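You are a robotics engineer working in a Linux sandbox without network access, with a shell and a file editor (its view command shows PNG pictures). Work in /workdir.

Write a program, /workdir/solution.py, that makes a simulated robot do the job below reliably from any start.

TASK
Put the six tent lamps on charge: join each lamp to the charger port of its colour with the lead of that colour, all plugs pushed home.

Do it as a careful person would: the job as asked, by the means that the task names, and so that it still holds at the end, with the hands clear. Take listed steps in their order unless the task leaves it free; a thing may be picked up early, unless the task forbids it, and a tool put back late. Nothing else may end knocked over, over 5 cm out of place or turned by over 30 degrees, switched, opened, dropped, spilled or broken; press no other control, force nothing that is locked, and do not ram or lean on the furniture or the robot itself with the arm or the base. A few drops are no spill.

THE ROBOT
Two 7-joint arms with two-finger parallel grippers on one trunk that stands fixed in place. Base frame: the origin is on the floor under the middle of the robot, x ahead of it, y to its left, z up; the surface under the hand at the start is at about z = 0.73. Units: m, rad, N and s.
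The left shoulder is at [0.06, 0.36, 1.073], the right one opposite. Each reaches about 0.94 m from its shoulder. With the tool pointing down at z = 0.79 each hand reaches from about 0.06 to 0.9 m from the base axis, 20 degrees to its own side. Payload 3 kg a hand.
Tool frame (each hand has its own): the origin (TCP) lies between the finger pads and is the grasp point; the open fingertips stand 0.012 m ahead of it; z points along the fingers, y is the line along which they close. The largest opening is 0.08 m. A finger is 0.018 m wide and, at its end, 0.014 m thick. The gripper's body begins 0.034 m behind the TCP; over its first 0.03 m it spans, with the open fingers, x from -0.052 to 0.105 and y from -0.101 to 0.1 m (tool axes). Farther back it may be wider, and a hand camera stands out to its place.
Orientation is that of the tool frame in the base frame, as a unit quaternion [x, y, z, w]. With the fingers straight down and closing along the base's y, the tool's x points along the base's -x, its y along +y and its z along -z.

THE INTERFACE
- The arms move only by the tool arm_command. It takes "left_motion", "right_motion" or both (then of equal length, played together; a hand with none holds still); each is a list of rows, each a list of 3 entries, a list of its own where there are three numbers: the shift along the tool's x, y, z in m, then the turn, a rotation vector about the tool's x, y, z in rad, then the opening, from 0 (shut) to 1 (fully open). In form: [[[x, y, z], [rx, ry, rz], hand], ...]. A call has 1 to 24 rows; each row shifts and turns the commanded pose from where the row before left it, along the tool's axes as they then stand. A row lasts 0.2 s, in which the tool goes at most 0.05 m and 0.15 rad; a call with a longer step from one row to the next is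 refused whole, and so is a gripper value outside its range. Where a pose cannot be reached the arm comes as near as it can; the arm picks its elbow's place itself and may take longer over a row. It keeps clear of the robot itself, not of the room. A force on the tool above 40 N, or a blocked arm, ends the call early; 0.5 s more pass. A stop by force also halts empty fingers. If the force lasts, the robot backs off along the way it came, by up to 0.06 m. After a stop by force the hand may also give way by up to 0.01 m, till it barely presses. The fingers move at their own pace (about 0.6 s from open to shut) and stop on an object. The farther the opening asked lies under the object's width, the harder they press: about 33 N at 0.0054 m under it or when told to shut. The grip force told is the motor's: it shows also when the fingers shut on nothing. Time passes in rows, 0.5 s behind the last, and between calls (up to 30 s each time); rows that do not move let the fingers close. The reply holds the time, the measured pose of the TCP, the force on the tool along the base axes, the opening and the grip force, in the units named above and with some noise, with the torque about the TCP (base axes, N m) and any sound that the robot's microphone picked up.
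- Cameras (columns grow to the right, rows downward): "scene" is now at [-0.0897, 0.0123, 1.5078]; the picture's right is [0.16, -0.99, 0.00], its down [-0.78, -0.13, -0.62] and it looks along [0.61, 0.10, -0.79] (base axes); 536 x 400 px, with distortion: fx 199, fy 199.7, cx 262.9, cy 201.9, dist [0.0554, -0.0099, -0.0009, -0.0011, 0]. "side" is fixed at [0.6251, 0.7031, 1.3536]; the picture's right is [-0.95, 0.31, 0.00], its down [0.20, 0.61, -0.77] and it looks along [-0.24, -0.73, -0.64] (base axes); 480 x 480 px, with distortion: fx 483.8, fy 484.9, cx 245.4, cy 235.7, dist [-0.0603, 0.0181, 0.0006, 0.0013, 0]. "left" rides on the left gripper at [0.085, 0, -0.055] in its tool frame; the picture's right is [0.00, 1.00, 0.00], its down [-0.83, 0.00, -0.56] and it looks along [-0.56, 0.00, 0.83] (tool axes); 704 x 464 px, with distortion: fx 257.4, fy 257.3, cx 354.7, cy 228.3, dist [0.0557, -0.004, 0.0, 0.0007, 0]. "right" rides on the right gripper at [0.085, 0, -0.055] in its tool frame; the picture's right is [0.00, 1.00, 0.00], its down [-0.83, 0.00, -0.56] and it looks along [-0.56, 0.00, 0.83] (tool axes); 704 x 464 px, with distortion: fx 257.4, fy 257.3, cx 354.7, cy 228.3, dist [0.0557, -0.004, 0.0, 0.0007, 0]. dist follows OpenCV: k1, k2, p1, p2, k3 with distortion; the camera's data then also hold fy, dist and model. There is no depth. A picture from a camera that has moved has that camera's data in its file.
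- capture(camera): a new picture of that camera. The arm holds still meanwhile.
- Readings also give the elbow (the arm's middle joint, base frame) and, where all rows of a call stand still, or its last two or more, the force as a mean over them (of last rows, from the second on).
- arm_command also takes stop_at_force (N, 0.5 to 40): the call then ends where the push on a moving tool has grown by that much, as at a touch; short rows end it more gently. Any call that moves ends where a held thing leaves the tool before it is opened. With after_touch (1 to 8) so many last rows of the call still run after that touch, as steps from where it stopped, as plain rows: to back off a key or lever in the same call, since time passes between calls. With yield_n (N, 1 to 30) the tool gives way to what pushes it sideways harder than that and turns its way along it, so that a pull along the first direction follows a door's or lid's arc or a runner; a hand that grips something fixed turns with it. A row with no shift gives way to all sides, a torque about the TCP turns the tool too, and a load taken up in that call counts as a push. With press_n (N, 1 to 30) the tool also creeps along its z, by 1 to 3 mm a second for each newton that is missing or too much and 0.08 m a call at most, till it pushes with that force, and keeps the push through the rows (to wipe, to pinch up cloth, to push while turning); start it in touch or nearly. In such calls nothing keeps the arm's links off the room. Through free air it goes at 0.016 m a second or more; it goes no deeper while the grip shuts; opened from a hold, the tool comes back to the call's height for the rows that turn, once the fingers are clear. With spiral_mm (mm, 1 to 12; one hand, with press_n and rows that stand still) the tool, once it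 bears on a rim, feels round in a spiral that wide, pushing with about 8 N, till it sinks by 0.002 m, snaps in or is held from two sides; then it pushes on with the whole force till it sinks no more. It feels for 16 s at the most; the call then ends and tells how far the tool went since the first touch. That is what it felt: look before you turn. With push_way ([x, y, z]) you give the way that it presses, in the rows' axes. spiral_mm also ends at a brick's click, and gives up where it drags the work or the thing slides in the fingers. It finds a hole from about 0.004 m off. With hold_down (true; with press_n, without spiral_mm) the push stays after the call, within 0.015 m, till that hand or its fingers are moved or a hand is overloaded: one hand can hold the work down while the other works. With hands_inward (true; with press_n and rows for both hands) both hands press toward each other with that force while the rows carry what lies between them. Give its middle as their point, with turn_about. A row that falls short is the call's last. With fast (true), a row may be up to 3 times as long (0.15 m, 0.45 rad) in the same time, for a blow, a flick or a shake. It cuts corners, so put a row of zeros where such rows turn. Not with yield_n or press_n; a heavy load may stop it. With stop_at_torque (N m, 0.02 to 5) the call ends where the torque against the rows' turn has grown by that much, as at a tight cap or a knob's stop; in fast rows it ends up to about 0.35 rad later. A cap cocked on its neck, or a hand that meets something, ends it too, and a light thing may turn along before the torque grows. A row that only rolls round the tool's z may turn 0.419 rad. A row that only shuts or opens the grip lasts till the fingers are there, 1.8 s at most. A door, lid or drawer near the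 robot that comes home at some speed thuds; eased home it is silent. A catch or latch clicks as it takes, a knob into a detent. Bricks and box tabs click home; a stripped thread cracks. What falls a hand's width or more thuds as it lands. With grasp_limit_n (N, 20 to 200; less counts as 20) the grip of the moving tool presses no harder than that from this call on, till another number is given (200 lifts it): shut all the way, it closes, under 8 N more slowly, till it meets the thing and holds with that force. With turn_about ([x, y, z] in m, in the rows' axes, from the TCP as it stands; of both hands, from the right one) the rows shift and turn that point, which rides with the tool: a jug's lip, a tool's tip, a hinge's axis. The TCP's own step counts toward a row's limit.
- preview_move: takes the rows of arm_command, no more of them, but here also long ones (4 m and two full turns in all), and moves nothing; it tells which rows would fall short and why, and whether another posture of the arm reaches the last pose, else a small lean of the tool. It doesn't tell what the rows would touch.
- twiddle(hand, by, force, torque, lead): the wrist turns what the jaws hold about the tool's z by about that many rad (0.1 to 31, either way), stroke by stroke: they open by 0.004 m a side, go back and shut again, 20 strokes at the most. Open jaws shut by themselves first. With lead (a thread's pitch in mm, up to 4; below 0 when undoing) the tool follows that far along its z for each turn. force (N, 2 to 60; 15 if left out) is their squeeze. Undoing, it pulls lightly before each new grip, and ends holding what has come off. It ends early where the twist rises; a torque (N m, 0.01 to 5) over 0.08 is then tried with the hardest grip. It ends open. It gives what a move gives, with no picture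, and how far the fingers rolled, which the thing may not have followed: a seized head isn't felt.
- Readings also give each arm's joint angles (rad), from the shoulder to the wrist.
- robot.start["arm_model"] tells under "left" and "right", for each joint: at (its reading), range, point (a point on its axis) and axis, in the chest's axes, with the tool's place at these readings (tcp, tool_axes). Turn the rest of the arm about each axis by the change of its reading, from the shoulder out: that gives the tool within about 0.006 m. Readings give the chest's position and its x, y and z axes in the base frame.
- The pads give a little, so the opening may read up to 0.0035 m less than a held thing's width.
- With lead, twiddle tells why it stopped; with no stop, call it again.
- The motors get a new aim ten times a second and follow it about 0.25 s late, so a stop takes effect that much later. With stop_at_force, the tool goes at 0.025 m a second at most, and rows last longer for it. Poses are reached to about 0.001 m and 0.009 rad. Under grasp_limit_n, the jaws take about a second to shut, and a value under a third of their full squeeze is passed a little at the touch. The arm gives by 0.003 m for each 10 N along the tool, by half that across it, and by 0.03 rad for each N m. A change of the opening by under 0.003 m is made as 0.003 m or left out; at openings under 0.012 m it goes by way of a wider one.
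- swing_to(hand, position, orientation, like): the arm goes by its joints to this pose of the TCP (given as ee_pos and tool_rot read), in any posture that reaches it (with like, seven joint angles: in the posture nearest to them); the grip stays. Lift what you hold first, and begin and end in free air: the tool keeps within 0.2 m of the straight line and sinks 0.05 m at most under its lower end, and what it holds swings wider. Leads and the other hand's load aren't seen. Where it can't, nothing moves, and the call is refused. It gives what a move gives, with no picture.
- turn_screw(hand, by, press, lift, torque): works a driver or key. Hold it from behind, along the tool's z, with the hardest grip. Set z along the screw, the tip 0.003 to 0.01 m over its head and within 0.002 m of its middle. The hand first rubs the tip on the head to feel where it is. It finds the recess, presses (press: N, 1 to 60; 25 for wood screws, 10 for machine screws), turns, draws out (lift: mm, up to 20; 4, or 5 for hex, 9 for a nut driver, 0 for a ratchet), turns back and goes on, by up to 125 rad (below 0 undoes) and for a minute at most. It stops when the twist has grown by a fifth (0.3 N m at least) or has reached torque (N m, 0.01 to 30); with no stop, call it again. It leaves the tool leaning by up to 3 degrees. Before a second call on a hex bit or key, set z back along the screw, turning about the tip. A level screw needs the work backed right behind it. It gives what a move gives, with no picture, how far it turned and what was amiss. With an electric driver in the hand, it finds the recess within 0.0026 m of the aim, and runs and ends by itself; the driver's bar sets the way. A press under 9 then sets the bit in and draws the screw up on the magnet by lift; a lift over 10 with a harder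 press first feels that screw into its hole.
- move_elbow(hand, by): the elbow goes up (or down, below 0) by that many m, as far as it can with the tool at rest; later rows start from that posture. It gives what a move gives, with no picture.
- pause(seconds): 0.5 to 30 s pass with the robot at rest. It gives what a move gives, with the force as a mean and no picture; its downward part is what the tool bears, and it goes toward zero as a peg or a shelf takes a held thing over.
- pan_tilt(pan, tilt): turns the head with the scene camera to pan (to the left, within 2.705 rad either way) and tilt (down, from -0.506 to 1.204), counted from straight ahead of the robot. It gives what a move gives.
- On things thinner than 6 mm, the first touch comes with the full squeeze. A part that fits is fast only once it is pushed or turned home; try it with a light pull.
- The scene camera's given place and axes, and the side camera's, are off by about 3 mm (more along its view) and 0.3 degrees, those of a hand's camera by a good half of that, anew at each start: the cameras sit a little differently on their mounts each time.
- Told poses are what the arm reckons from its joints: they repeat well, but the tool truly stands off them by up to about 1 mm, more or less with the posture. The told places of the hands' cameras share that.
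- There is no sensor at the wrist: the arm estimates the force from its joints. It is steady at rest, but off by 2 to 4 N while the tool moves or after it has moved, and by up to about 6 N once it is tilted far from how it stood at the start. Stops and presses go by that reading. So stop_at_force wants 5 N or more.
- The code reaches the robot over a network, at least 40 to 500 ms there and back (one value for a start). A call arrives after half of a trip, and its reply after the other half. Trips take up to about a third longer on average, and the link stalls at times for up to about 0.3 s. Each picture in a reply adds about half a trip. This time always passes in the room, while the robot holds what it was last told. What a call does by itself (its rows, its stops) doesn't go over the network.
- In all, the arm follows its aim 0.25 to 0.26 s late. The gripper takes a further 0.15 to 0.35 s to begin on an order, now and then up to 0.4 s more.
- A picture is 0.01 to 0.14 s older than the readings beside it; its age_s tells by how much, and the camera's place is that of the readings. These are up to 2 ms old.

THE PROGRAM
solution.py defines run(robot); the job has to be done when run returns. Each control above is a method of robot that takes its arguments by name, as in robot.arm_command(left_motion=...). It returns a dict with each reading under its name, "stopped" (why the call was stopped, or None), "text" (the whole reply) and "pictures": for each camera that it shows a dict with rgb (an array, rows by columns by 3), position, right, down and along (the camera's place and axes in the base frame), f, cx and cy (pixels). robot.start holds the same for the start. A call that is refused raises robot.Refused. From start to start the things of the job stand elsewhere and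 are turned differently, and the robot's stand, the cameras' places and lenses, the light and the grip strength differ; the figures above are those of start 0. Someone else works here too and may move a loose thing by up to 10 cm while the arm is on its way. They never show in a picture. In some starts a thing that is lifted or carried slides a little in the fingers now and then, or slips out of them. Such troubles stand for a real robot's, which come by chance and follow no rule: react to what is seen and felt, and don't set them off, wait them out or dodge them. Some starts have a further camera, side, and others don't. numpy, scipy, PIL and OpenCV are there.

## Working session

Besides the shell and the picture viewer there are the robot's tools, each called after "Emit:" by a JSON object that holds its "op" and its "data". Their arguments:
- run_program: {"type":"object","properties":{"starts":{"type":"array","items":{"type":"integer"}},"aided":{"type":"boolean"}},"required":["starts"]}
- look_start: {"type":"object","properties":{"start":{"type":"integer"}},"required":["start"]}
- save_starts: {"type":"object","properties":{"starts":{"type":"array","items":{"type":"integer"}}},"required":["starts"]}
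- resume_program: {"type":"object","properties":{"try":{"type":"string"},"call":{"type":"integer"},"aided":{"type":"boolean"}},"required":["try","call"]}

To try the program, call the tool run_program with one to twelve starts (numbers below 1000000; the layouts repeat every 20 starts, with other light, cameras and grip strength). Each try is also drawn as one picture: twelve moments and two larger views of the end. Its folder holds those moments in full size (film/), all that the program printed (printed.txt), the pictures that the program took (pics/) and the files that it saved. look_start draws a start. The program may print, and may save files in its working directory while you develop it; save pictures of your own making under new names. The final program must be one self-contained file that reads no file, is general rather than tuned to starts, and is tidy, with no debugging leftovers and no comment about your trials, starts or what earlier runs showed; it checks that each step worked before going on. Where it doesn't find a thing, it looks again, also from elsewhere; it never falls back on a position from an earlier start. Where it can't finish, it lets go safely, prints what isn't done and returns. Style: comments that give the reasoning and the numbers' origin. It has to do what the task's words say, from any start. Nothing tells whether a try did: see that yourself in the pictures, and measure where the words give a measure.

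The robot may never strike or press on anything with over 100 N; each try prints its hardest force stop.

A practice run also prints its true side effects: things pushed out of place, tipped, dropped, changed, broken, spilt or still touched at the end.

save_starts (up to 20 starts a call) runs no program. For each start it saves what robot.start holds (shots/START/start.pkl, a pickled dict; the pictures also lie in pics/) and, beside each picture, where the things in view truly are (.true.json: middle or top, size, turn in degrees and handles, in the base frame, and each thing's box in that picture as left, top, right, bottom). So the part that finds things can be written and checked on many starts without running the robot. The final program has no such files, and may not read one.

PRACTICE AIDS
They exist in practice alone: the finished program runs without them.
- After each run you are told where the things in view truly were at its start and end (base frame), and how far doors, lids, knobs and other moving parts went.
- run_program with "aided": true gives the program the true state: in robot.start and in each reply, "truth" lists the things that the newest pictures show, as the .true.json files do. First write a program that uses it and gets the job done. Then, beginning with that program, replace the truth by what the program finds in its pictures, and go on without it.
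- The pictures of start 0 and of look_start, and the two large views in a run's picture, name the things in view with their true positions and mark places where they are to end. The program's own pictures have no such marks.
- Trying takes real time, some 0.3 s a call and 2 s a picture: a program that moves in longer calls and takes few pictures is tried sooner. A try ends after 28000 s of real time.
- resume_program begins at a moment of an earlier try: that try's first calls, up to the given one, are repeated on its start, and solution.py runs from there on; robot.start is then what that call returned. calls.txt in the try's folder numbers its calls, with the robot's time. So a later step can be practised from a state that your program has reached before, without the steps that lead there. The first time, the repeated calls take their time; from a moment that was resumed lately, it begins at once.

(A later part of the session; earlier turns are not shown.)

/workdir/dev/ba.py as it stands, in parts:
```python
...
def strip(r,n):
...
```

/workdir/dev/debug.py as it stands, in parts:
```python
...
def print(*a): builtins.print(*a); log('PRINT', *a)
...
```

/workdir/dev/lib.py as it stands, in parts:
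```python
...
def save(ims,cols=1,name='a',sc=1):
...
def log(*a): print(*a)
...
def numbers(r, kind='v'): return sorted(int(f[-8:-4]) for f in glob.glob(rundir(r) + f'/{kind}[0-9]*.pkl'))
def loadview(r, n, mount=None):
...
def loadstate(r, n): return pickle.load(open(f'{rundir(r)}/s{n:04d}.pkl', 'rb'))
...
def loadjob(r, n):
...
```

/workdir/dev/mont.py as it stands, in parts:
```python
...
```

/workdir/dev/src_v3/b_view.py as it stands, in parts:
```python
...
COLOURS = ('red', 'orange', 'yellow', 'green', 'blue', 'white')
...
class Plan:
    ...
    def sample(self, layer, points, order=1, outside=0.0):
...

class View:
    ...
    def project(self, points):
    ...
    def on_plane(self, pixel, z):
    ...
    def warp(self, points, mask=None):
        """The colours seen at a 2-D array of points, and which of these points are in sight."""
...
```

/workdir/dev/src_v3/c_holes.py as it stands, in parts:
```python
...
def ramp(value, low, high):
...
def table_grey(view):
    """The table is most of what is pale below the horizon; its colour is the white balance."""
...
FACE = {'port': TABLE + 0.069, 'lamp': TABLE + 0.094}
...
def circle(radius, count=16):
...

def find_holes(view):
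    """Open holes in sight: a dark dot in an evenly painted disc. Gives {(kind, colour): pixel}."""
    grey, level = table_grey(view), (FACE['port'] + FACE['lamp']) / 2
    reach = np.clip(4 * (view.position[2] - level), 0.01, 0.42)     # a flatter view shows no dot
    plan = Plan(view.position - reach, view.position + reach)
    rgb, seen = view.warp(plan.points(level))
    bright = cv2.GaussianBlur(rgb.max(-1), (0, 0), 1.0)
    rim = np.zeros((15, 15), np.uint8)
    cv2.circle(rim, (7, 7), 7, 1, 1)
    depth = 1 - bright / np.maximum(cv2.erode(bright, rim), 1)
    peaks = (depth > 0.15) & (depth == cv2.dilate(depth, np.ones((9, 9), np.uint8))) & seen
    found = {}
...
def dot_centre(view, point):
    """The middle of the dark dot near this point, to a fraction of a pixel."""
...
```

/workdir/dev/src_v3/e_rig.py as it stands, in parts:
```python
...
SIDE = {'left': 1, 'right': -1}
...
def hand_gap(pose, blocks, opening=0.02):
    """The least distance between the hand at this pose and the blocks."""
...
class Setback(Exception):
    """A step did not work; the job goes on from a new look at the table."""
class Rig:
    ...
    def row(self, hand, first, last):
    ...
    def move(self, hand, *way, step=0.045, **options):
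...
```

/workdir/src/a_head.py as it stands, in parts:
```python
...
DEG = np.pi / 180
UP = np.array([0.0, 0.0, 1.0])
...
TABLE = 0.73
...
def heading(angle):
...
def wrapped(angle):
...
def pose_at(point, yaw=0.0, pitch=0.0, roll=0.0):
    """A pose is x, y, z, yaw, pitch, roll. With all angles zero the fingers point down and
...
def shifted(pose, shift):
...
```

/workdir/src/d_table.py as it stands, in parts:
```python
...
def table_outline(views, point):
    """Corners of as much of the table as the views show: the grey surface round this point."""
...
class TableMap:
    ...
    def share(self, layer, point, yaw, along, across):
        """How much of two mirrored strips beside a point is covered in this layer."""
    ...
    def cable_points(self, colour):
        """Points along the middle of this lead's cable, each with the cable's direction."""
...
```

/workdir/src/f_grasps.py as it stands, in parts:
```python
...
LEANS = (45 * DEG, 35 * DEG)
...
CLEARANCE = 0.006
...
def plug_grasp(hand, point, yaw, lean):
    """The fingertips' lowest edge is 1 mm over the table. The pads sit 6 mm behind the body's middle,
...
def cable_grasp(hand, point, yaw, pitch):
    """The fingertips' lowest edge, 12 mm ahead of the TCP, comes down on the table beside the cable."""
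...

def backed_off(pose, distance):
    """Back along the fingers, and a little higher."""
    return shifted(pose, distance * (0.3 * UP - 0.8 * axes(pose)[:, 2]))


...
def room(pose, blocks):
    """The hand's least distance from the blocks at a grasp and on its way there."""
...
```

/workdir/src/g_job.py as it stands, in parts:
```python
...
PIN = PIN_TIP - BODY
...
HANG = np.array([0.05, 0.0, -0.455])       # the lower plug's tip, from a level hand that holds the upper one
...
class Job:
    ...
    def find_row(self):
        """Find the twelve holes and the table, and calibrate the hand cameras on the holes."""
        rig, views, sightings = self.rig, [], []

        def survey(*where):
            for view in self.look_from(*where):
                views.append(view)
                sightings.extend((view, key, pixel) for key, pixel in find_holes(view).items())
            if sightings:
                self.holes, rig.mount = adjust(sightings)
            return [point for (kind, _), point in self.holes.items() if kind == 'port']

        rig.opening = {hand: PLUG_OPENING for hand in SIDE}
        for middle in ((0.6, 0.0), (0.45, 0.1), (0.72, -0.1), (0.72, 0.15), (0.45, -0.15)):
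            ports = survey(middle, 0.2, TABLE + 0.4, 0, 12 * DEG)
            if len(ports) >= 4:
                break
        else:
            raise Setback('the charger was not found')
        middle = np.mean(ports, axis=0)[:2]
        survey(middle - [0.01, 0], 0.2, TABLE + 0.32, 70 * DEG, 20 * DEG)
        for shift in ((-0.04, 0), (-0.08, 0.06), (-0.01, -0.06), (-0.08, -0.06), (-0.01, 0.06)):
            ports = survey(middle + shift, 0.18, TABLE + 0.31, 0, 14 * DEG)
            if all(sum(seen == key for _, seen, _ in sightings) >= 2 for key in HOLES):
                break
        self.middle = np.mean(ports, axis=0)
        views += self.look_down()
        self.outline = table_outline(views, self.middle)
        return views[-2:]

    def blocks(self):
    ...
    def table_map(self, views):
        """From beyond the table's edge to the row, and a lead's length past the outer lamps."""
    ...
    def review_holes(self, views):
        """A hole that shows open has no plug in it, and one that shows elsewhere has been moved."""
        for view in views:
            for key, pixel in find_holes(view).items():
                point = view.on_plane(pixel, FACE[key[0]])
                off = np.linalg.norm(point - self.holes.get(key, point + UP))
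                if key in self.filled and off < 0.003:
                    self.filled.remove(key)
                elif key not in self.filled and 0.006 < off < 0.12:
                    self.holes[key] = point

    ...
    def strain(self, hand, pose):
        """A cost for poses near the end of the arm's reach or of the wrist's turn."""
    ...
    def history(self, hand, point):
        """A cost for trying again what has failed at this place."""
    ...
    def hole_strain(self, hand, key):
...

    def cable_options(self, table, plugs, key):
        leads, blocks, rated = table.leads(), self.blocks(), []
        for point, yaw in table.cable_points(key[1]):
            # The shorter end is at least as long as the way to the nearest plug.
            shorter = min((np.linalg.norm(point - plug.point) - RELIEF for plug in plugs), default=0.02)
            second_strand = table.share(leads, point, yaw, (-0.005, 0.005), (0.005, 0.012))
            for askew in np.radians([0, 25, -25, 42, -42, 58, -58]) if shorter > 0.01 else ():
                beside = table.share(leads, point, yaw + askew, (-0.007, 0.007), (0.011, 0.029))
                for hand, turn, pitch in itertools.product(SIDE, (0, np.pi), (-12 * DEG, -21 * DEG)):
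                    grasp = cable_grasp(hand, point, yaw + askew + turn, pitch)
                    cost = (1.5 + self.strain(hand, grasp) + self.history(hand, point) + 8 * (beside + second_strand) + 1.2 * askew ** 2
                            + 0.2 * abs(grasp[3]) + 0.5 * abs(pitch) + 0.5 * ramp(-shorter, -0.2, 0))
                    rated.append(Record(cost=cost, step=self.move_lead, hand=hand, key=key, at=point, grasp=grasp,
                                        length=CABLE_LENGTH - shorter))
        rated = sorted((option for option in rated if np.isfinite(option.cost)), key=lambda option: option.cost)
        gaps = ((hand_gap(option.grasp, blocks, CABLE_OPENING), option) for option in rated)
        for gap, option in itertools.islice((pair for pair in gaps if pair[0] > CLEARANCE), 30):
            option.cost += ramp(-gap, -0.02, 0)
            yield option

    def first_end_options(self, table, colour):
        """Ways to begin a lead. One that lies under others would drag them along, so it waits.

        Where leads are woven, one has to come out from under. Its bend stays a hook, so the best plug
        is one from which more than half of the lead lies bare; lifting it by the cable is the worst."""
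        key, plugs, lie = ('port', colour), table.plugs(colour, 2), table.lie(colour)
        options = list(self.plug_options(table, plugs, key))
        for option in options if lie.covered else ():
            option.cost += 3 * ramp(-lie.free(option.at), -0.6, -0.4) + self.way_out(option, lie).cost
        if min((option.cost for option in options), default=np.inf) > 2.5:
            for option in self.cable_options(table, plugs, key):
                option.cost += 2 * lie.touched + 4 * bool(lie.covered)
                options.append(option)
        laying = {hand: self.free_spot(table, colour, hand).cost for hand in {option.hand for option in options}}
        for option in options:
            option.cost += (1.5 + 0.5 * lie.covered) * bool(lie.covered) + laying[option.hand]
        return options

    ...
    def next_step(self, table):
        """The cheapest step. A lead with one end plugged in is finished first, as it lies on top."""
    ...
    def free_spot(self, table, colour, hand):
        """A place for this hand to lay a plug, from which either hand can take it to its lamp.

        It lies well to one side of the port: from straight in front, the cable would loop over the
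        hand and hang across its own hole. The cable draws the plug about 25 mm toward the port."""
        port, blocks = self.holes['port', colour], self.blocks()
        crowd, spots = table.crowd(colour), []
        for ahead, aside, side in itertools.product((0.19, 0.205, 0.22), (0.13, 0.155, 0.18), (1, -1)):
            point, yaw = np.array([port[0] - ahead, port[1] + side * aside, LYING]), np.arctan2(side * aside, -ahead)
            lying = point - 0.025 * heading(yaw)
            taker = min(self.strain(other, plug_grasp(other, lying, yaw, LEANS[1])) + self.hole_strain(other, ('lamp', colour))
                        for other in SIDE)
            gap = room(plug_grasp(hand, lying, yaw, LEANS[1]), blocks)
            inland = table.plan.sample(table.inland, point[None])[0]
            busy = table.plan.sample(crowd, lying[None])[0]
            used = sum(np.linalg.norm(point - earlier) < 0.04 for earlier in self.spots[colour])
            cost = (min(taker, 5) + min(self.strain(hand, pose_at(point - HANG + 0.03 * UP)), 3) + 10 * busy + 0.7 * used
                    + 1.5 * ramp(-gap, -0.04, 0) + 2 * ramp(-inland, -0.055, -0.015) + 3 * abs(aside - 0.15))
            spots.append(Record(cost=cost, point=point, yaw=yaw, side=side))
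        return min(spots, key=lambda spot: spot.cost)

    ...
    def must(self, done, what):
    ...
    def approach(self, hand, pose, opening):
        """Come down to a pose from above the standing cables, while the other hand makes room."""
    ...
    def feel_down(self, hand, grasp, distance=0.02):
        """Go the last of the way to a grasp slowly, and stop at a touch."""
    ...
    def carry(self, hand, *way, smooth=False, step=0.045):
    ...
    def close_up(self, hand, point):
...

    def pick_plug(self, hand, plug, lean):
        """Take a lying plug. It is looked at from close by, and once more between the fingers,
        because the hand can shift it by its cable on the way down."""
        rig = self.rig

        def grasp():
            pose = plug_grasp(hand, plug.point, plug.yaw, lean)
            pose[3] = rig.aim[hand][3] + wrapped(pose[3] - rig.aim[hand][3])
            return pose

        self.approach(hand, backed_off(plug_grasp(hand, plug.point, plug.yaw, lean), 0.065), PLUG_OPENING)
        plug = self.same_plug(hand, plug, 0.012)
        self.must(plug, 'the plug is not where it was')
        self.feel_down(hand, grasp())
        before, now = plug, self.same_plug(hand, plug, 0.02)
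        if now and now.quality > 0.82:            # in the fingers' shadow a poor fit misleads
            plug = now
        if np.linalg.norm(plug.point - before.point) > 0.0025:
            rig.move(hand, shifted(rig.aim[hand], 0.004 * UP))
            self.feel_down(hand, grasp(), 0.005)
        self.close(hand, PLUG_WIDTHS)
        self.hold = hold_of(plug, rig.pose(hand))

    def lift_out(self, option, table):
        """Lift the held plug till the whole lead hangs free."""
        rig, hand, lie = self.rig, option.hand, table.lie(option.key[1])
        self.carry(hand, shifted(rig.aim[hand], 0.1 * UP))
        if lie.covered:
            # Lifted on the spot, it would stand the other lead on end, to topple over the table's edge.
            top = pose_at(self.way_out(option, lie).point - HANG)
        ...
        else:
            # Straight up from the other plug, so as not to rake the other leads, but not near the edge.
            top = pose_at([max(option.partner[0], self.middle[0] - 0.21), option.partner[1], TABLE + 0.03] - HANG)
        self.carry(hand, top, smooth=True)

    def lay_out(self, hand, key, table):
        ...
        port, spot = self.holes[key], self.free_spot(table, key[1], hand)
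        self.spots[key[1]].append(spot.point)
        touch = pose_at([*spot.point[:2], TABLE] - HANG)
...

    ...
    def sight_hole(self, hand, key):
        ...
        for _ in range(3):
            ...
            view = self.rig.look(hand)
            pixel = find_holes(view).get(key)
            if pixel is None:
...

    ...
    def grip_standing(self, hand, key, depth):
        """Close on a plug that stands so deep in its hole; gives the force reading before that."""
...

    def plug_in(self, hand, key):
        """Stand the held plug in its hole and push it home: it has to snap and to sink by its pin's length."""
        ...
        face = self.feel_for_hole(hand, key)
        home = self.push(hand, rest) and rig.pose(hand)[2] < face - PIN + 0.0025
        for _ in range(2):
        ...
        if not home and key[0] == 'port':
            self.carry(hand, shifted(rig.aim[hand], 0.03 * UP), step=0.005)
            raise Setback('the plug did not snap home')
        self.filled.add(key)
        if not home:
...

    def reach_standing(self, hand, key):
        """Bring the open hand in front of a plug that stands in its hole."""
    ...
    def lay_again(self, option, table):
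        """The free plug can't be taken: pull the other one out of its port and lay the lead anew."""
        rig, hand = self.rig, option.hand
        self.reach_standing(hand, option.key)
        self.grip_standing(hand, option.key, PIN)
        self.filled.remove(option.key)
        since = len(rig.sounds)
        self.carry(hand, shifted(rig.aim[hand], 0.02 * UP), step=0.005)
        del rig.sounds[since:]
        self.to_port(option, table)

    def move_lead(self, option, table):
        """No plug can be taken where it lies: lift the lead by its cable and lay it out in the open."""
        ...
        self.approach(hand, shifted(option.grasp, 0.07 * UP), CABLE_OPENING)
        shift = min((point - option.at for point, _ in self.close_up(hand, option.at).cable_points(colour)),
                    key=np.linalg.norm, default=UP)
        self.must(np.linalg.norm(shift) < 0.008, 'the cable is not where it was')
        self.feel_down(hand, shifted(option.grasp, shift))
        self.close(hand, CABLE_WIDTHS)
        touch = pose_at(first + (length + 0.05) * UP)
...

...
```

View /workdir/dev/a.png

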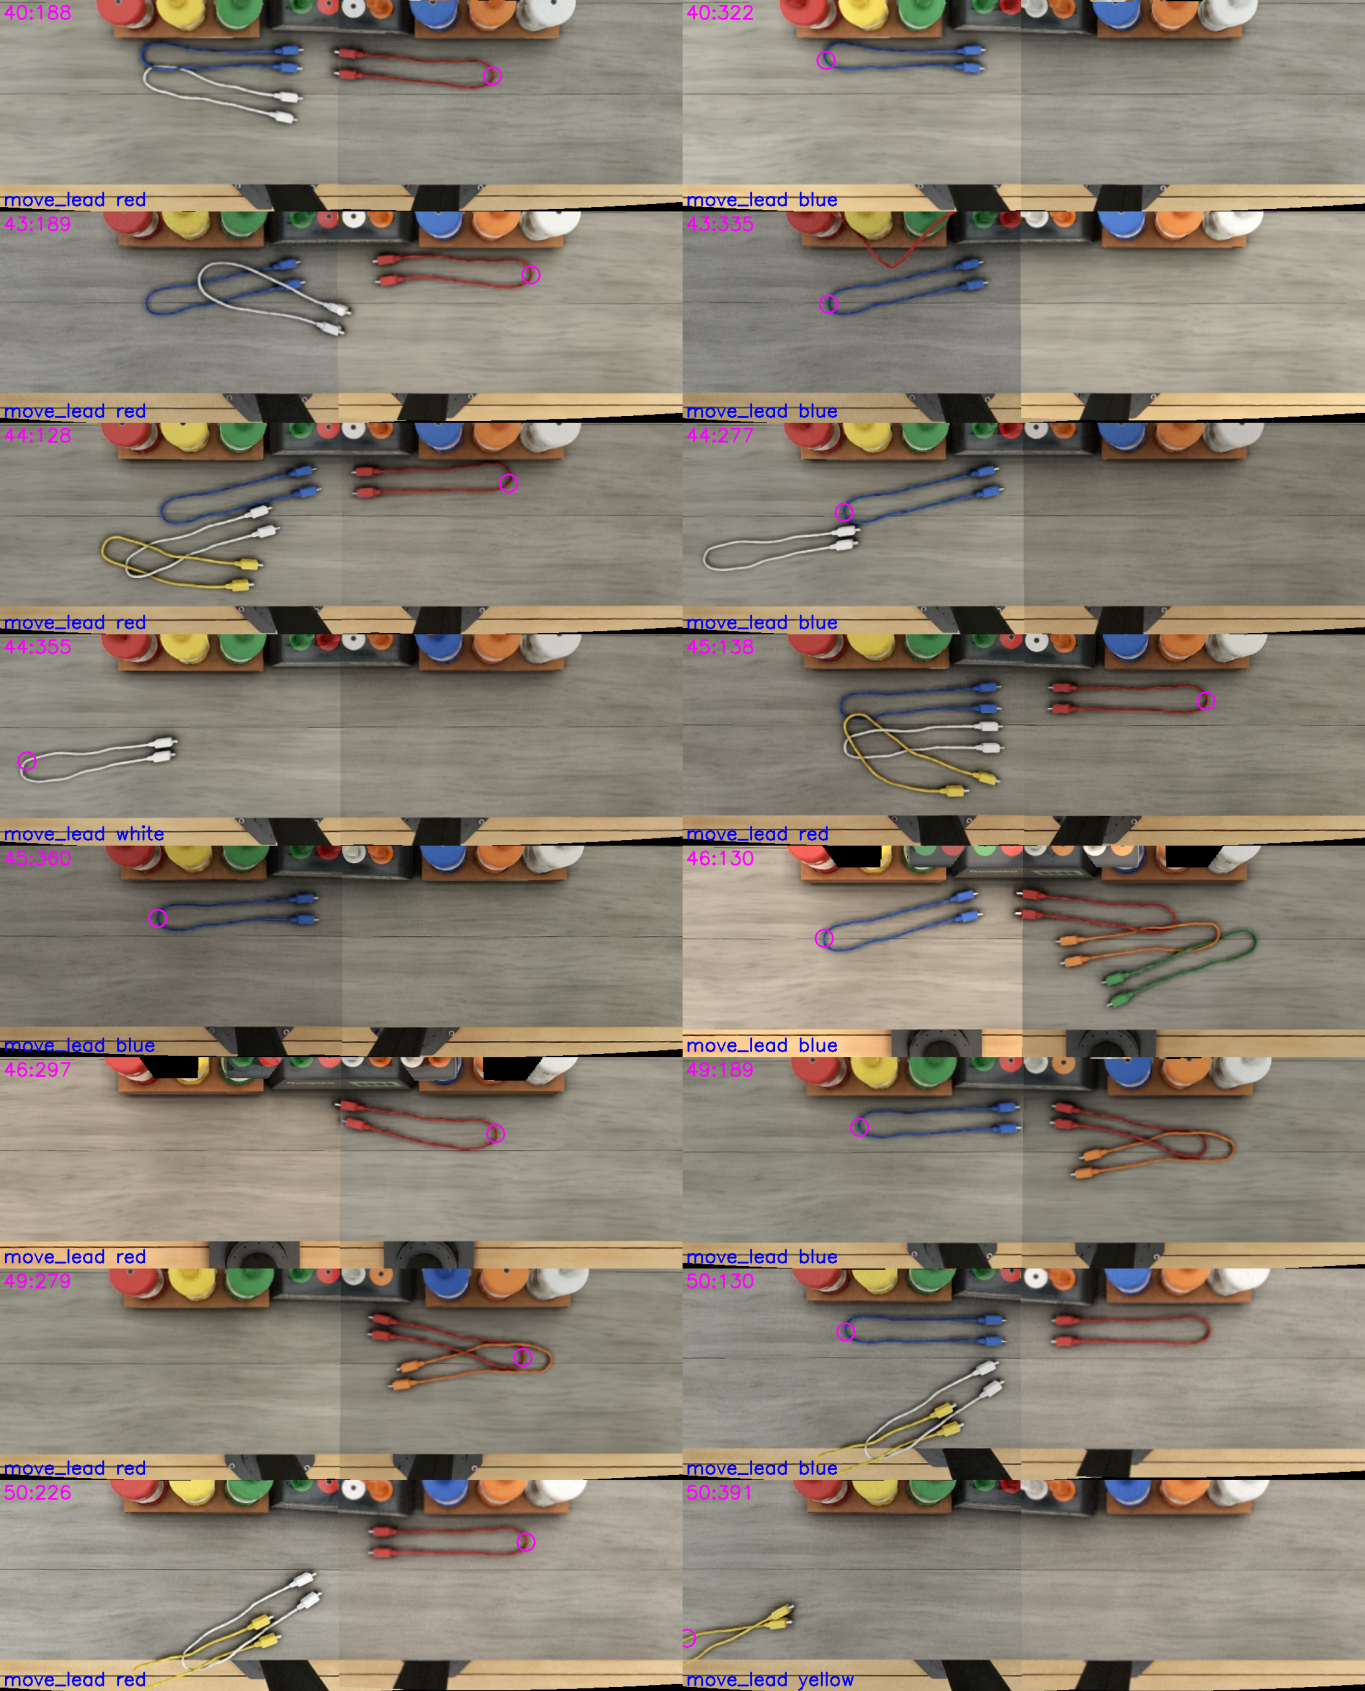

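```bash
cd /workdir/dev && cat > t27.py <<'E'
from lib import *
import re
D={'port':[],'lamp':[]}
for d in sorted(glob.glob('/workdir/runs/02[0125]_*')):
    kind=None; first=False
    for l in open(d+'/log.txt'):
        if l.startswith('feel_for_hole'): kind=re.findall(r"'(\w+)'",l)[0]; key=l.split('face')[0][14:]; first=True; face=l.split('face')[1].strip()
        if l.startswith('push True') and first:
            dep=float(l.split()[-1]); D[kind].append(dep)
            if dep<8.6: print(d[-11:],key,dep,face)
        if l.startswith('push'): first=False
for k,v in D.items(): print(k,len(v),np.percentile(v,[0,1,5,25,50,75,95,100]))
E
python3 t27.py
cat > t28.py <<'E'
from lib import *
import re
for d in sorted(glob.glob('/workdir/runs/02[0125]_*')):
    r=d.split('/')[-1]; last=None
    for l in open(d+'/log.txt'):
        if l.startswith('   look'): last=int(l.split()[-1])
        if l.startswith('sight_hole') and 'False' in l:
            kind,col=re.findall(r"'(\w+)'",l); v=loadview(r,last); s=loadstate(r,max(k for k in numbers(r,'s') if k<last)); h=s['holes'][kind,col]
            level=(FACE['port']+FACE['lamp'])/2; p=v.on_plane(v.project(h),level)
            print(r,last,col,'cam',(v.position-h).round(3),'reach',round(4*(v.position[2]-level),3),'dist',round(p[0]-v.position[0],3),(kind,col) in find_holes(v))
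E
python3 t28.py
```

```text
/020_start0 ('port', 'white')  7.6 -3.0 peck [0. 0.] sank 2.4
/020_start0 ('port', 'blue')  8.5 0.2 peck [0. 0.] sank 2.5
/020_start1 ('port', 'blue')  8.3 0.5 peck [0. 0.] sank 2.6
/020_start3 ('port', 'white')  8.5 -1.9 peck [0. 0.] sank 2.7
021_start27 ('lamp', 'orange')  8.5 -0.5 peck [0. 0.] sank 2.7
022_start39 ('port', 'white')  7.7 2.2 peck [0. 0.] sank 2.8
025_start50 ('port', 'blue')  7.9 0.8 peck [0. 0.] sank 2.6
025_start59 ('port', 'yellow')  8.0 3.2 peck [0. 0.] sank 3.5
port 213 [ 7.6    7.912  9.     9.4    9.5    9.7    9.8   10.   ]
lamp 200 [ 8.5    8.799  9.1    9.3    9.5    9.6    9.8   10.   ]
022_start32 88 green cam [-0.108 -0.     0.062] reach 0.199 dist 0.087 False
022_start32 164 white cam [-0.102  0.     0.046] reach 0.133 dist 0.075 False
022_start33 273 yellow cam [-0.105  0.002  0.065] reach 0.208 dist 0.085 False
022_start37 319 orange cam [-0.106 -0.     0.064] reach 0.207 dist 0.085 False
022_start37 386 blue cam [-0.105 -0.001  0.065] reach 0.209 dist 0.085 False
022_start39 162 red cam [-0.11   0.002  0.064] reach 0.207 dist 0.088 False
022_start39 170 red cam [-0.11   0.001  0.064] reach 0.208 dist 0.088 False
022_start39 178 red cam [-0.11   0.002  0.064] reach 0.206 dist 0.089 False
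022_start41 86 yellow cam [-0.102  0.001  0.046] reach 0.135 dist 0.075 False
022_start41 94 yellow cam [-0.103  0.001  0.046] reach 0.136 dist 0.075 False
022_start41 102 yellow cam [-0.103  0.001  0.046] reach 0.136 dist 0.075 False
022_start41 369 red cam [-0.111 -0.001  0.065] reach 0.209 dist 0.089 False
022_start47 369 blue cam [-0.108  0.001  0.062] reach 0.196 dist 0.086 False
025_start43 369 blue cam [-0.109  0.     0.061] reach 0.194 dist 0.086 False
025_start44 161 red cam [-0.102 -0.003  0.046] reach 0.132 dist 0.074 False
025_start44 169 red cam [-0.102 -0.002  0.047] reach 0.136 dist 0.074 False
025_start44 177 red cam [-0.101 -0.004  0.047] reach 0.136 dist 0.074 False
025_start45 86 green cam [-0.104  0.001  0.062] reach 0.199 dist 0.083 False
025_start50 165 blue cam [-0.109  0.002  0.061] reach 0.193 dist 0.086 False
025_start50 173 blue cam [-0.108  0.001  0.061] reach 0.193 dist 0.086 False
025_start50 181 blue cam [-0.109  0.001  0.061] reach 0.193 dist 0.086 False
025_start50 426 yellow cam [-0.107  0.002  0.061] reach 0.193 dist 0.085 False
025_start50 434 yellow cam [-0.108  0.002  0.061] reach 0.193 dist 0.086 False
025_start50 442 yellow cam [-0.108  0.002  0.062] reach 0.196 dist 0.086 False
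025_start59 300 yellow cam [-0.103  0.002  0.044] reach 0.125 dist 0.073 False
025_start59 308 yellow cam [-0.103  0.001  0.044] reach 0.126 dist 0.074 False
025_start59 316 yellow cam [-0.103  0.002  0.044] reach 0.125 dist 0.074 False
025_start62 95 yellow cam [-0.106  0.001  0.064] reach 0.207 dist 0.085 False
```

```bash
cd /workdir/dev && cat > t29.py <<'E'
from lib import *
import re
ims=[]
for d in sorted(glob.glob('/workdir/runs/02[0125]_*')):
    r=d.split('/')[-1]; last=None
    for l in open(d+'/log.txt'):
        if l.startswith('   look'): last=int(l.split()[-1])
        if l.startswith('sight_hole') and 'False' in l:
            kind,col=re.findall(r"'(\w+)'",l); v=loadview(r,last); s=loadstate(r,max(k for k in numbers(r,'s') if k<last)); h=s['holes'][kind,col]
            p=v.project(h).round().astype(int)
            im=v.rgb[p[1]-70:p[1]+50,p[0]-80:p[0]+80]*(0.6+0.4*v.clear[p[1]-70:p[1]+50,p[0]-80:p[0]+80,None])
            im=cv2.resize(im,None,fx=2,fy=2,interpolation=cv2.INTER_CUBIC)
            c=dot_centre(v,h); colours,visible=v.warp(c+np.array([circle(r) for r in (0.007,0.72*0.0145,1.25*0.0145)]))
            paint=np.median(colours[0],axis=0); alike=np.linalg.norm(colours-paint,axis=-1)<0.17*np.linalg.norm(paint)
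            cv2.putText(im,f'{r.split("start")[-1]}:{last} {col} in{alike[:2][visible[:2]].mean():.2f} out{alike[2][visible[2]].mean():.2f} v{visible.mean():.2f}',(3,14),0,0.45,(255,0,255),1); ims.append(im)
save(ims,5)
E
python3 t29.py
```

```text
(no output)
```

View /workdir/dev/a.png

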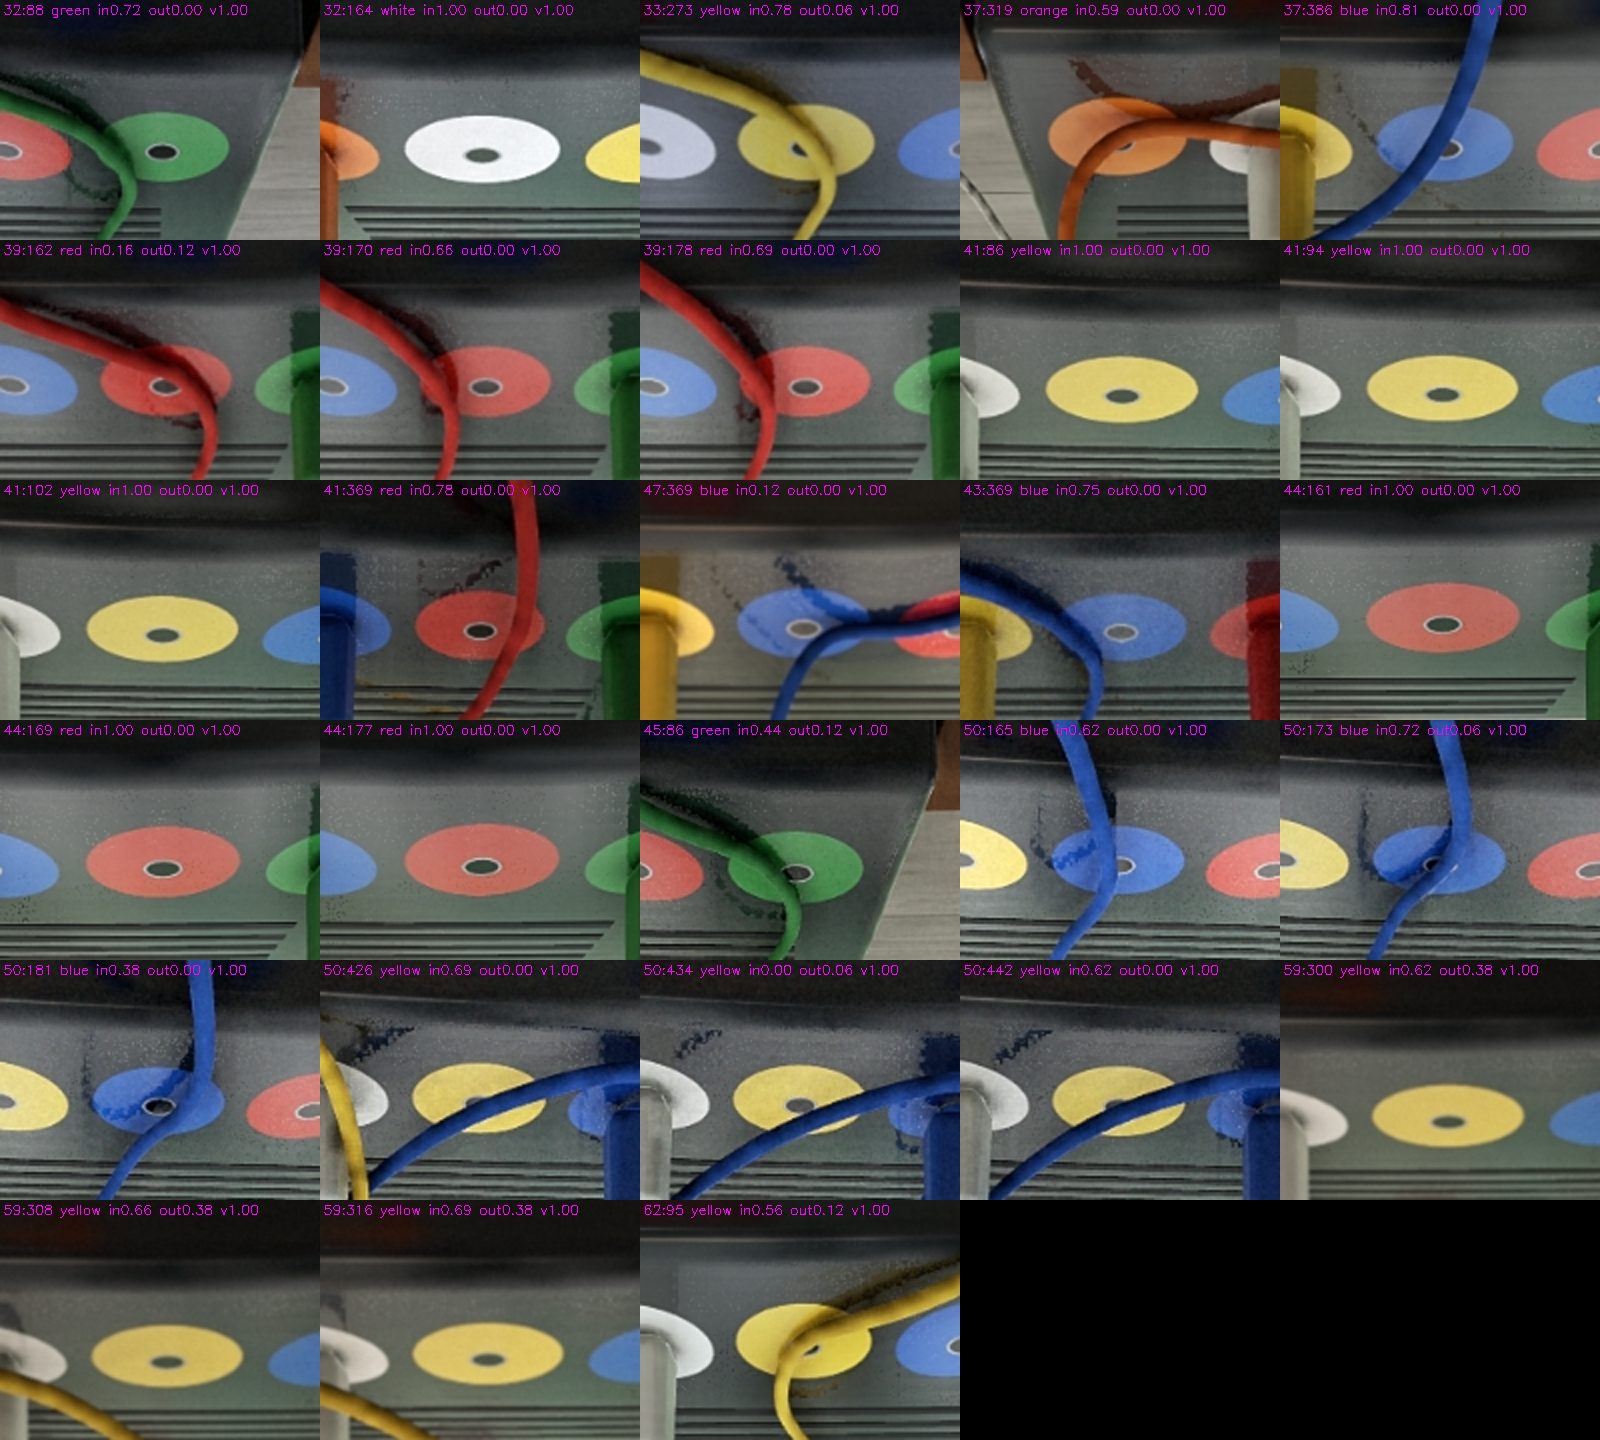

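```bash
cd /workdir/dev && cp -r ../src src_v4 && cat > t30.py <<'E'
from lib import *
for r,n,col in [('022_start32',164,'white'),('022_start41',86,'yellow'),('025_start44',161,'red'),('025_start59',300,'yellow'),('025_start44',27,'orange')]:
    n=min(numbers(r),key=lambda k:abs(k-n)); v=loadview(r,n); s=loadstate(r,max(k for k in numbers(r,'s') if k<n)); h=s['holes']['port',col]
    g=table_grey(v); c=dot_centre(v,h); colours,visible=v.warp(c+np.array([circle(r) for r in (0.007,0.72*0.0145,1.25*0.0145)]))
    print(r,n,g,np.median(colours[0],0),np.median(colours[2],0),((colours[2]/g).max(-1)<1.1).mean(),list(find_holes(v)))
E
python3 t30.py; ls; grep -n "find_holes" *.py | head
```

```text
022_start32 164 [ 94. 106. 100.] [240.1748 243.3638 244.5195] [103.626  114.3418 111.5645] 0.4375 [('port', 'orange'), ('port', 'blue')]
022_start41 86 [ 95. 106.  96.] [223.4653 206.4878 115.9053] [ 98.7842 109.1548  97.1768] 1.0 [('port', 'orange'), ('port', 'blue'), ('port', 'red'), ('port', 'green')]
025_start44 161 [ 95. 101.  90.] [188.9707 107.2183  93.4023] [ 98.1738 107.8643 100.5791] 0.4375 [('port', 'white'), ('port', 'yellow'), ('port', 'blue')]
025_start59 300 [85. 89. 75.] [212.3643 188.5122 100.7803] [97.9863 98.9453 90.5469] 0.0625 []
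025_start44 28 [105. 110. 103.] [223.6382 156.      94.5532] [87.5391 92.625  89.8872] 1.0 [('port', 'orange'), ('port', 'yellow'), ('port', 'blue'), ('lamp', 'blue')]
a.png
a1.png
b.png
ba.py
base.py
build.sh
cam.py
cams.py
debug.py
exp1.py
exp2.py
exp3.py
exp4.py
exp5.py
exp_base.py
exp_data.py
exp_reach.py
forces.py
kin.py
land.py
lg.sh
lib.py
m_left_0.png
m_left_1.png
m_left_2.png
m_left_3.png
m_right_0.png
m_right_1.png
m_right_2.png
m_right_3.png
m_scene_0.png
m_scene_1.png
m_scene_2.png
m_scene_3.png
m_side_0.png
m_side_1.png
m_side_2.png
m_side_3.png
maps.py
mk_hook.py
mont.py
pk.py
plan.py
plans.png
show.py
src_v1
src_v2
src_v3
src_v4
t1.py
t10.py
t11.py
t2.py
t20.py
t21.py
t22.py
t23.py
t24.py
t25.py
t26.py
t27.py
t28.py
t29.py
t3.py
t30.py
t4.py
t5.py
t6.py
t7.py
t8.py
t9.py
vs.py
exp1.py:4:    V=[rig.look(h) for h in SIDE];S=[(v,k,p) for v in V for k,p in find_holes(v).items()]
exp1.py:14:    S=[(v,k,p) for v in V for k,p in find_holes(v).items()];holes,rig.mount=adjust(S);log(len(S),holes,rig.mount)
t10.py:9:        v=loadview(r,n,s0['mount']); f=find_holes(v)
t2.py:7:            v=pkview(r+f'/{n}_{h}.pkl');H=find_holes(v);cnt.append(len(H));S+=[(v,k,p) for k,p in H.items()]
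t28.py:10:            print(r,last,col,'cam',(v.position-h).round(3),'reach',round(4*(v.position[2]-level),3),'dist',round(p[0]-v.position[0],3),(kind,col) in find_holes(v))
t3.py:5:    for k,p in find_holes(v).items(): cv2.putText(im,k[0][0]+k[1][0],tuple(p.astype(int)),0,0.5,(255,0,255),1)
t30.py:5:    print(r,n,g,np.median(colours[0],0),np.median(colours[2],0),((colours[2]/g).max(-1)<1.1).mean(),list(find_holes(v)))
t4.py:8:            if n<'p4': S+=[(v,k,p) for k,p in find_holes(v).items()]
```

```bash
cd /workdir/dev && cat > t31.py <<'E'
from lib import *
import re, lib
tg=lib.table_grey; res={}
for d in sorted(glob.glob('/workdir/runs/02[25]_*')):
    r=d.split('/')[-1]; last=None; G={}
    for n in [k for k in numbers(r) if k<=numbers(r,'s')[0]][-2:]:
        v=loadview(r,n); G[v.hand]=tg(v)
    for l in open(d+'/log.txt'):
        if l.startswith('   look'): last=int(l.split()[-1])
        if l.startswith('sight_hole'):
            kind,col=re.findall(r"'(\w+)'",l); v=loadview(r,last)
            lib.table_grey=lambda v:G[v.hand]
            new=(kind,col) in find_holes(v); old='True' in l
            res[kind,old,new]=res.get((kind,old,new),0)+1
            if old!=new: print(r,last,kind,col,old,new,G[v.hand],tg(v))
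print(res)
E
python3 t31.py
```

```text
022_start32 164 port white False True [153. 151. 143.] [ 94. 106. 100.]
022_start41 86 port yellow False True [137. 133. 120.] [ 95. 106.  96.]
022_start41 94 port yellow False True [137. 133. 120.] [ 96. 107.  96.]
022_start41 102 port yellow False True [137. 133. 120.] [ 92. 101.  90.]
025_start44 161 port red False True [134. 131. 121.] [ 95. 101.  90.]
025_start44 169 port red False True [134. 131. 121.] [101. 107.  96.]
025_start44 177 port red False True [134. 131. 121.] [ 95. 101.  91.]
025_start59 300 port yellow False True [146. 136. 121.] [85. 89. 75.]
025_start59 308 port yellow False True [146. 136. 121.] [83. 85. 75.]
025_start59 316 port yellow False True [146. 136. 121.] [89. 93. 79.]
{('port', True, True): 142, ('lamp', True, True): 135, ('port', False, False): 18, ('port', False, True): 10}
```

```bash
cd /workdir && python3 - <<'E'
import re
def sub(f, a, b, n=1):
    s=open(f).read(); assert s.count(a)==n, (f,a,s.count(a)); open(f,'w').write(s.replace(a,b))
c='src/c_holes.py'; g='src/g_job.py'; fg='src/f_grasps.py'
sub(c,'''def find_holes(view):
    """Open holes in sight: a dark dot in an evenly painted disc. Gives {(kind, colour): pixel}."""
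    grey, level = table_grey(view), (FACE['port'] + FACE['lamp']) / 2
''','''def find_holes(view, grey):
    """Open holes in sight: a dark dot in an evenly painted disc. Gives {(kind, colour): pixel}."""
    level = (FACE['port'] + FACE['lamp']) / 2
''')
sub(g,"for key, pixel in find_holes(view).items())","for key, pixel in find_holes(view, table_grey(view)).items())")
sub(g,"for key, pixel in find_holes(view).items():","for key, pixel in find_holes(view, table_grey(view)).items():")
sub(g,"pixel = find_holes(view).get(key)","pixel = find_holes(view, self.grey[hand]).get(key)")
sub(g,'''        self.outline = table_outline(views, self.middle)
''','''        self.outline = table_outline(views, self.middle)
        self.grey = {view.hand: table_grey(view) for view in views[-2:]}      # for views that show no table
''')
sub(fg,'''def backed_off(''','''def rake_pose(hand, point, way, pitch):
    """The shut fingertips' lowest edge leads, 0.7 mm over the table: under the middle of a 4 mm cable."""
    return cable_grasp(hand, point + 0.0012 * UP, way + np.pi, pitch)


def backed_off(''')
sub(g,'''    def cable_options(self, table, plugs, key):
''','''    def taking(self, point, yaw, key):
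        """The least strain with which a hand could take a plug from here to its hole."""
        return min(self.strain(hand, plug_grasp(hand, point, yaw, LEANS[1])) + self.hole_strain(hand, key) for hand in SIDE)

    def rake_options(self, table, plugs, key):
        """Ways to push a plug into the open, by its cable just behind it."""
        leads, crowd, blocks = table.leads(), table.crowd(key[1]), self.blocks()
        for plug, (point, yaw), side in itertools.product(plugs, table.cable_points(key[1]), (1, -1)):
            behind, aside = (plug.point - point) @ heading(plug.yaw), np.cross(heading(plug.yaw), plug.point - point)[2]
            if not 0.04 < behind < 0.065 or abs(aside) > 0.3 * behind:
                continue
            way = plug.yaw + wrapped(2 * (yaw - plug.yaw)) / 2 + side * np.pi / 2
            start = point - 0.006 * heading(way)
            clutter = 20 * table.share(leads, start - 0.005 * heading(way), way, (-0.006, 0.006), (0, 0.015))
            # Another plug that lies ahead of the rake is only pushed along.
            clutter += 2 * any(0 < (other.point - plug.point) @ heading(way) and np.linalg.norm(other.point - plug.point) < 0.06
                               for other in plugs if other is not plug)
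            for far in (0.04, 0.06, 0.08, 0.1, 0.12):
                end, turn = plug.point + far * heading(way), plug.yaw + side * far / 0.3
                swept = np.linspace([plug.point, point], [end, point + (far + 0.03) * heading(way)], 6)
                cost = (1.5 + clutter + 3 * far + min(self.taking(end, turn, key), 9)
                        + 10 * table.plan.sample(crowd, swept).max()
                        + 6 * ramp(-table.plan.sample(table.inland, end[None])[0], -0.08, -0.03))
                if cost < 12:
                    cost += 4 * ramp(-room(plug_grasp('left', end, turn, LEANS[0]), blocks), -0.03, 0.01)
                    for hand in SIDE:
                        pose = rake_pose(hand, start, way, -21 * DEG)
                        if hand_gap(pose, blocks, 0) > CLEARANCE:
                            yield Record(cost=cost + self.strain(hand, pose) + self.history(hand, point) + 0.2 * abs(pose[3]),
                                         step=self.rake, hand=hand, key=key, at=point, way=way, far=far)

    def cable_options(self, table, plugs, key):
''')
sub(g,"cost = (1.5 + self.strain(hand, grasp) + self.history(hand, point) + 8 *","cost = (3.5 + self.strain(hand, grasp) + self.history(hand, point) + 8 *")
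sub(g,"for option in self.cable_options(table, plugs, key):","for option in itertools.chain(self.rake_options(table, plugs, key), self.cable_options(table, plugs, key)):")
sub(g,'''            taker = min(self.strain(other, plug_grasp(other, lying, yaw, LEANS[1])) + self.hole_strain(other, ('lamp', colour))
                        for other in SIDE)
''','''            taker = self.taking(lying, yaw, ('lamp', colour))
''')
sub(g,'''            used = sum(np.linalg.norm(point - earlier) < 0.04 for earlier in self.spots[colour])
''','''            used = sum(2 * (earlier.side == side) + (np.linalg.norm(point - earlier.point) < 0.04) for earlier in self.spots[colour])
''')
sub(g,"self.spots[key[1]].append(spot.point)","self.spots[key[1]].append(spot)")
sub(g,'''    def pick_plug(self''','''    def cable_shift(self, hand, colour, point):
        """From a point of a cable to where the hand sees the cable now."""
        shift = min((seen - point for seen, _ in self.close_up(hand, point).cable_points(colour)), key=np.linalg.norm, default=UP)
        self.must(np.linalg.norm(shift) < 0.008, 'the cable is not where it was')
        return shift

    def pick_plug(self''')
sub(g,'''        shift = min((point - option.at for point, _ in self.close_up(hand, option.at).cable_points(colour)),
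                    key=np.linalg.norm, default=UP)
        self.must(np.linalg.norm(shift) < 0.008, 'the cable is not where it was')
        self.feel_down(hand, shifted(option.grasp, shift))
''','''        self.feel_down(hand, shifted(option.grasp, self.cable_shift(hand, colour, option.at)))
''')
sub(g,'''    def move_lead(self''','''    def rake(self, option, table):
        """No plug can be taken where it lies: push one into the open. The hand leans away from the
        row as it comes down, then straightens, which lifts its camera over what lies ahead."""
        rig, hand = self.rig, option.hand

        def at(distance, pitch):
            return rake_pose(hand, option.at + distance * heading(option.way), option.way, pitch * DEG)

        self.approach(hand, shifted(at(-0.006, -21), 0.07 * UP), 0)
        shift = self.cable_shift(hand, option.key[1], option.at)
        self.feel_down(hand, shifted(at(-0.006, -21), shift))
        pushed = rig.move(hand, at(0.01, -21), at(0.04, -8), at(option.far, -8), step=0.005, stop_at_force=12)
        back = shifted(rig.aim[hand], -0.003 * heading(option.way))
        rig.move(hand, back, shifted(back, 0.06 * UP), step=0.015)
        self.must(pushed, 'the rake was held up')

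    def move_lead(self''')
sub(g,'''            # Straight up from the other plug, so as not to rake the other leads, but not near the edge.
            top = pose_at([max(option.partner[0], self.middle[0] - 0.21), option.partner[1], TABLE + 0.03] - HANG)
''','''            # Straight up from the other plug, so as not to drag the other leads, but clear of edge and row.
            top = pose_at([np.clip(option.partner[0], self.middle[0] - 0.21, self.middle[0] - 0.12), option.partner[1], TABLE + 0.03] - HANG)
''')
sub(g,"rig.pose(hand)[2] < face - PIN + 0.0025","rig.pose(hand)[2] < face - PIN + 0.001")
sub(g,'''            self.carry(hand, shifted(rig.aim[hand], 0.03 * UP), step=0.005)
            raise Setback('the plug did not snap home')
''','''            self.pull_out(hand)
            raise Setback('the plug did not go home')
''')
sub(g,'''        since = len(rig.sounds)
        self.carry(hand, shifted(rig.aim[hand], 0.02 * UP), step=0.005)
        del rig.sounds[since:]
''','''        self.pull_out(hand)
''')
sub(g,'''        rig, hand = self.rig, option.hand
        self.reach_standing(hand, option.key)
        self.grip_standing(hand, option.key, PIN)
''','''        hand = option.hand
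        self.reach_standing(hand, option.key)
        self.grip_standing(hand, option.key, PIN)
''')
sub(g,'''    def plug_in(self''','''    def pull_out(self, hand):
        """Draw the held plug out of a port. Its pop is no sign that another plug came loose."""
        since = len(self.rig.sounds)
        self.carry(hand, shifted(self.rig.aim[hand], 0.025 * UP), step=0.005)
        del self.rig.sounds[since:]

    def plug_in(self''')
E
cd dev && cat > t32.py <<'E'
from lib import *
import time,re
for d in sorted(glob.glob('/workdir/runs/025_*')):
    r=d.split('/')[-1]
    for l in open(d+'/log.txt'):
        if l.startswith('STEP move_lead'):
            n=int(l.split()[-1]); j,v=loadjob(r,n); j.spots={c:[] for c in COLOURS}; t=j.table_map(v); t0=time.time(); o=j.next_step(t); t0=time.time()-t0
            print(r,n,l.split()[4],l.split()[6],'->',o.step.__name__,o.hand,o.key[1],round(o.cost,2),(o.at-j.middle)[:2].round(3),round(t0,1),*([round(wrapped(o.way)/DEG),o.far] if hasattr(o,'far') else []))
E
python3 t32.py
```

```text
025_start40 188 'red') 1.76 -> rake left red 1.96 [-0.103 -0.059] 3.6 176 0.08
025_start40 322 'blue') 2.82 -> rake left blue 3.33 [-0.085  0.139] 2.2 -180 0.1
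025_start43 189 'red') 1.98 -> rake right red 2.82 [-0.086 -0.142] 3.7 176 0.1
025_start43 335 'blue') 2.05 -> rake left blue 2.23 [-0.107  0.131] 1.3 -170 0.08
025_start44 128 'red') 2.48 -> rake left red 1.83 [-0.091 -0.083] 5.1 -180 0.1
025_start44 277 'blue') 1.91 -> rake left blue 2.12 [-0.103  0.108] 2.3 -168 0.08
025_start44 355 'white') 2.18 -> rake left white 4.07 [-0.161  0.333] 1.1 -173 0.04
025_start45 138 'red') 2.0 -> rake right red 2.39 [-0.1   -0.121] 4.3 -180 0.08
025_start45 360 'blue') 2.0 -> rake right blue 2.56 [-0.098  0.1  ] 1.6 -180 0.08
025_start46 130 'blue') 2.65 -> rake left blue 3.09 [-0.103  0.129] 4.8 -167 0.1
025_start46 297 'red') 2.06 -> rake right red 2.63 [-0.099 -0.065] 1.6 164 0.08
025_start49 189 'blue') 2.52 -> connect right orange 2.57 [-0.166 -0.098] 3.5
025_start49 279 'red') 3.84 -> connect left orange 4.74 [-0.166 -0.098] 2.9
025_start50 130 'blue') 2.1 -> rake left red 3.1 [-0.097 -0.123] 4.6 -180 0.08
025_start50 226 'red') 2.16 -> rake left red 3.16 [-0.097 -0.129] 2.5 -180 0.08
025_start50 391 'yellow') 2.63 -> move_lead left yellow 4.63 [-0.236  0.543] 0.5
025_start53 175 'red') 1.62 -> rake left red 1.8 [-0.107 -0.129] 5.7 177 0.08
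025_start53 311 'blue') 2.04 -> rake left blue 2.47 [-0.102  0.113] 2.8 179 0.08
025_start53 389 'white') 2.52 -> connect left white 4.39 [-0.175  0.546] 0.7
025_start57 186 'blue') 3.28 -> rake left blue 2.74 [-0.079  0.127] 4.5 177 0.1
025_start57 276 'red') 10.99 -> connect left orange 11.59 [-0.185 -0.028] 3.2
025_start57 279 'red') 10.98 -> connect left orange 11.6 [-0.185 -0.028] 3.0
025_start57 282 'red') 10.98 -> connect left orange 11.69 [-0.185 -0.027] 3.0
025_start58 130 'blue') 1.95 -> rake left blue 2.17 [-0.106  0.085] 5.7 -173 0.08
025_start59 130 'red') 2.31 -> rake left red 2.51 [-0.086 -0.119] 4.6 -180 0.1
025_start59 266 'yellow') 3.93 -> move_lead left yellow 5.93 [-0.141  0.584] 1.9
025_start59 359 'blue') 2.41 -> move_lead left blue 4.41 [-0.197  0.487] 0.9
025_start59 391 'blue') 2.14 -> move_lead left blue 4.14 [-0.172  0.286] 1.4
025_start59 406 'blue') 2.17 -> move_lead left blue 4.17 [-0.156  0.28 ] 1.4
025_start59 417 'blue') 2.2 -> move_lead left blue 4.2 [-0.143  0.272] 1.4
025_start59 428 'blue') 2.27 -> move_lead left blue 4.27 [-0.185  0.294] 1.5
025_start59 459 'blue') 3.18 -> move_lead left blue 5.18 [-0.084 -0.089] 1.3
025_start59 475 'blue') 4.14 -> move_lead left blue 6.14 [-0.083 -0.073] 1.5
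025_start59 493 'blue') 2.24 -> rake left blue 2.36 [-0.111  0.391] 1.5 162 0.06
025_start59 504 'blue') 2.24 -> rake left blue 2.31 [-0.112  0.389] 1.5 161 0.06
025_start62 146 'blue') 3.29 -> rake left blue 3.91 [-0.098  0.125] 5.2 180 0.08
025_start62 224 'red') 3.98 -> move_lead right red 5.98 [-0.072 -0.28 ] 3.4
```

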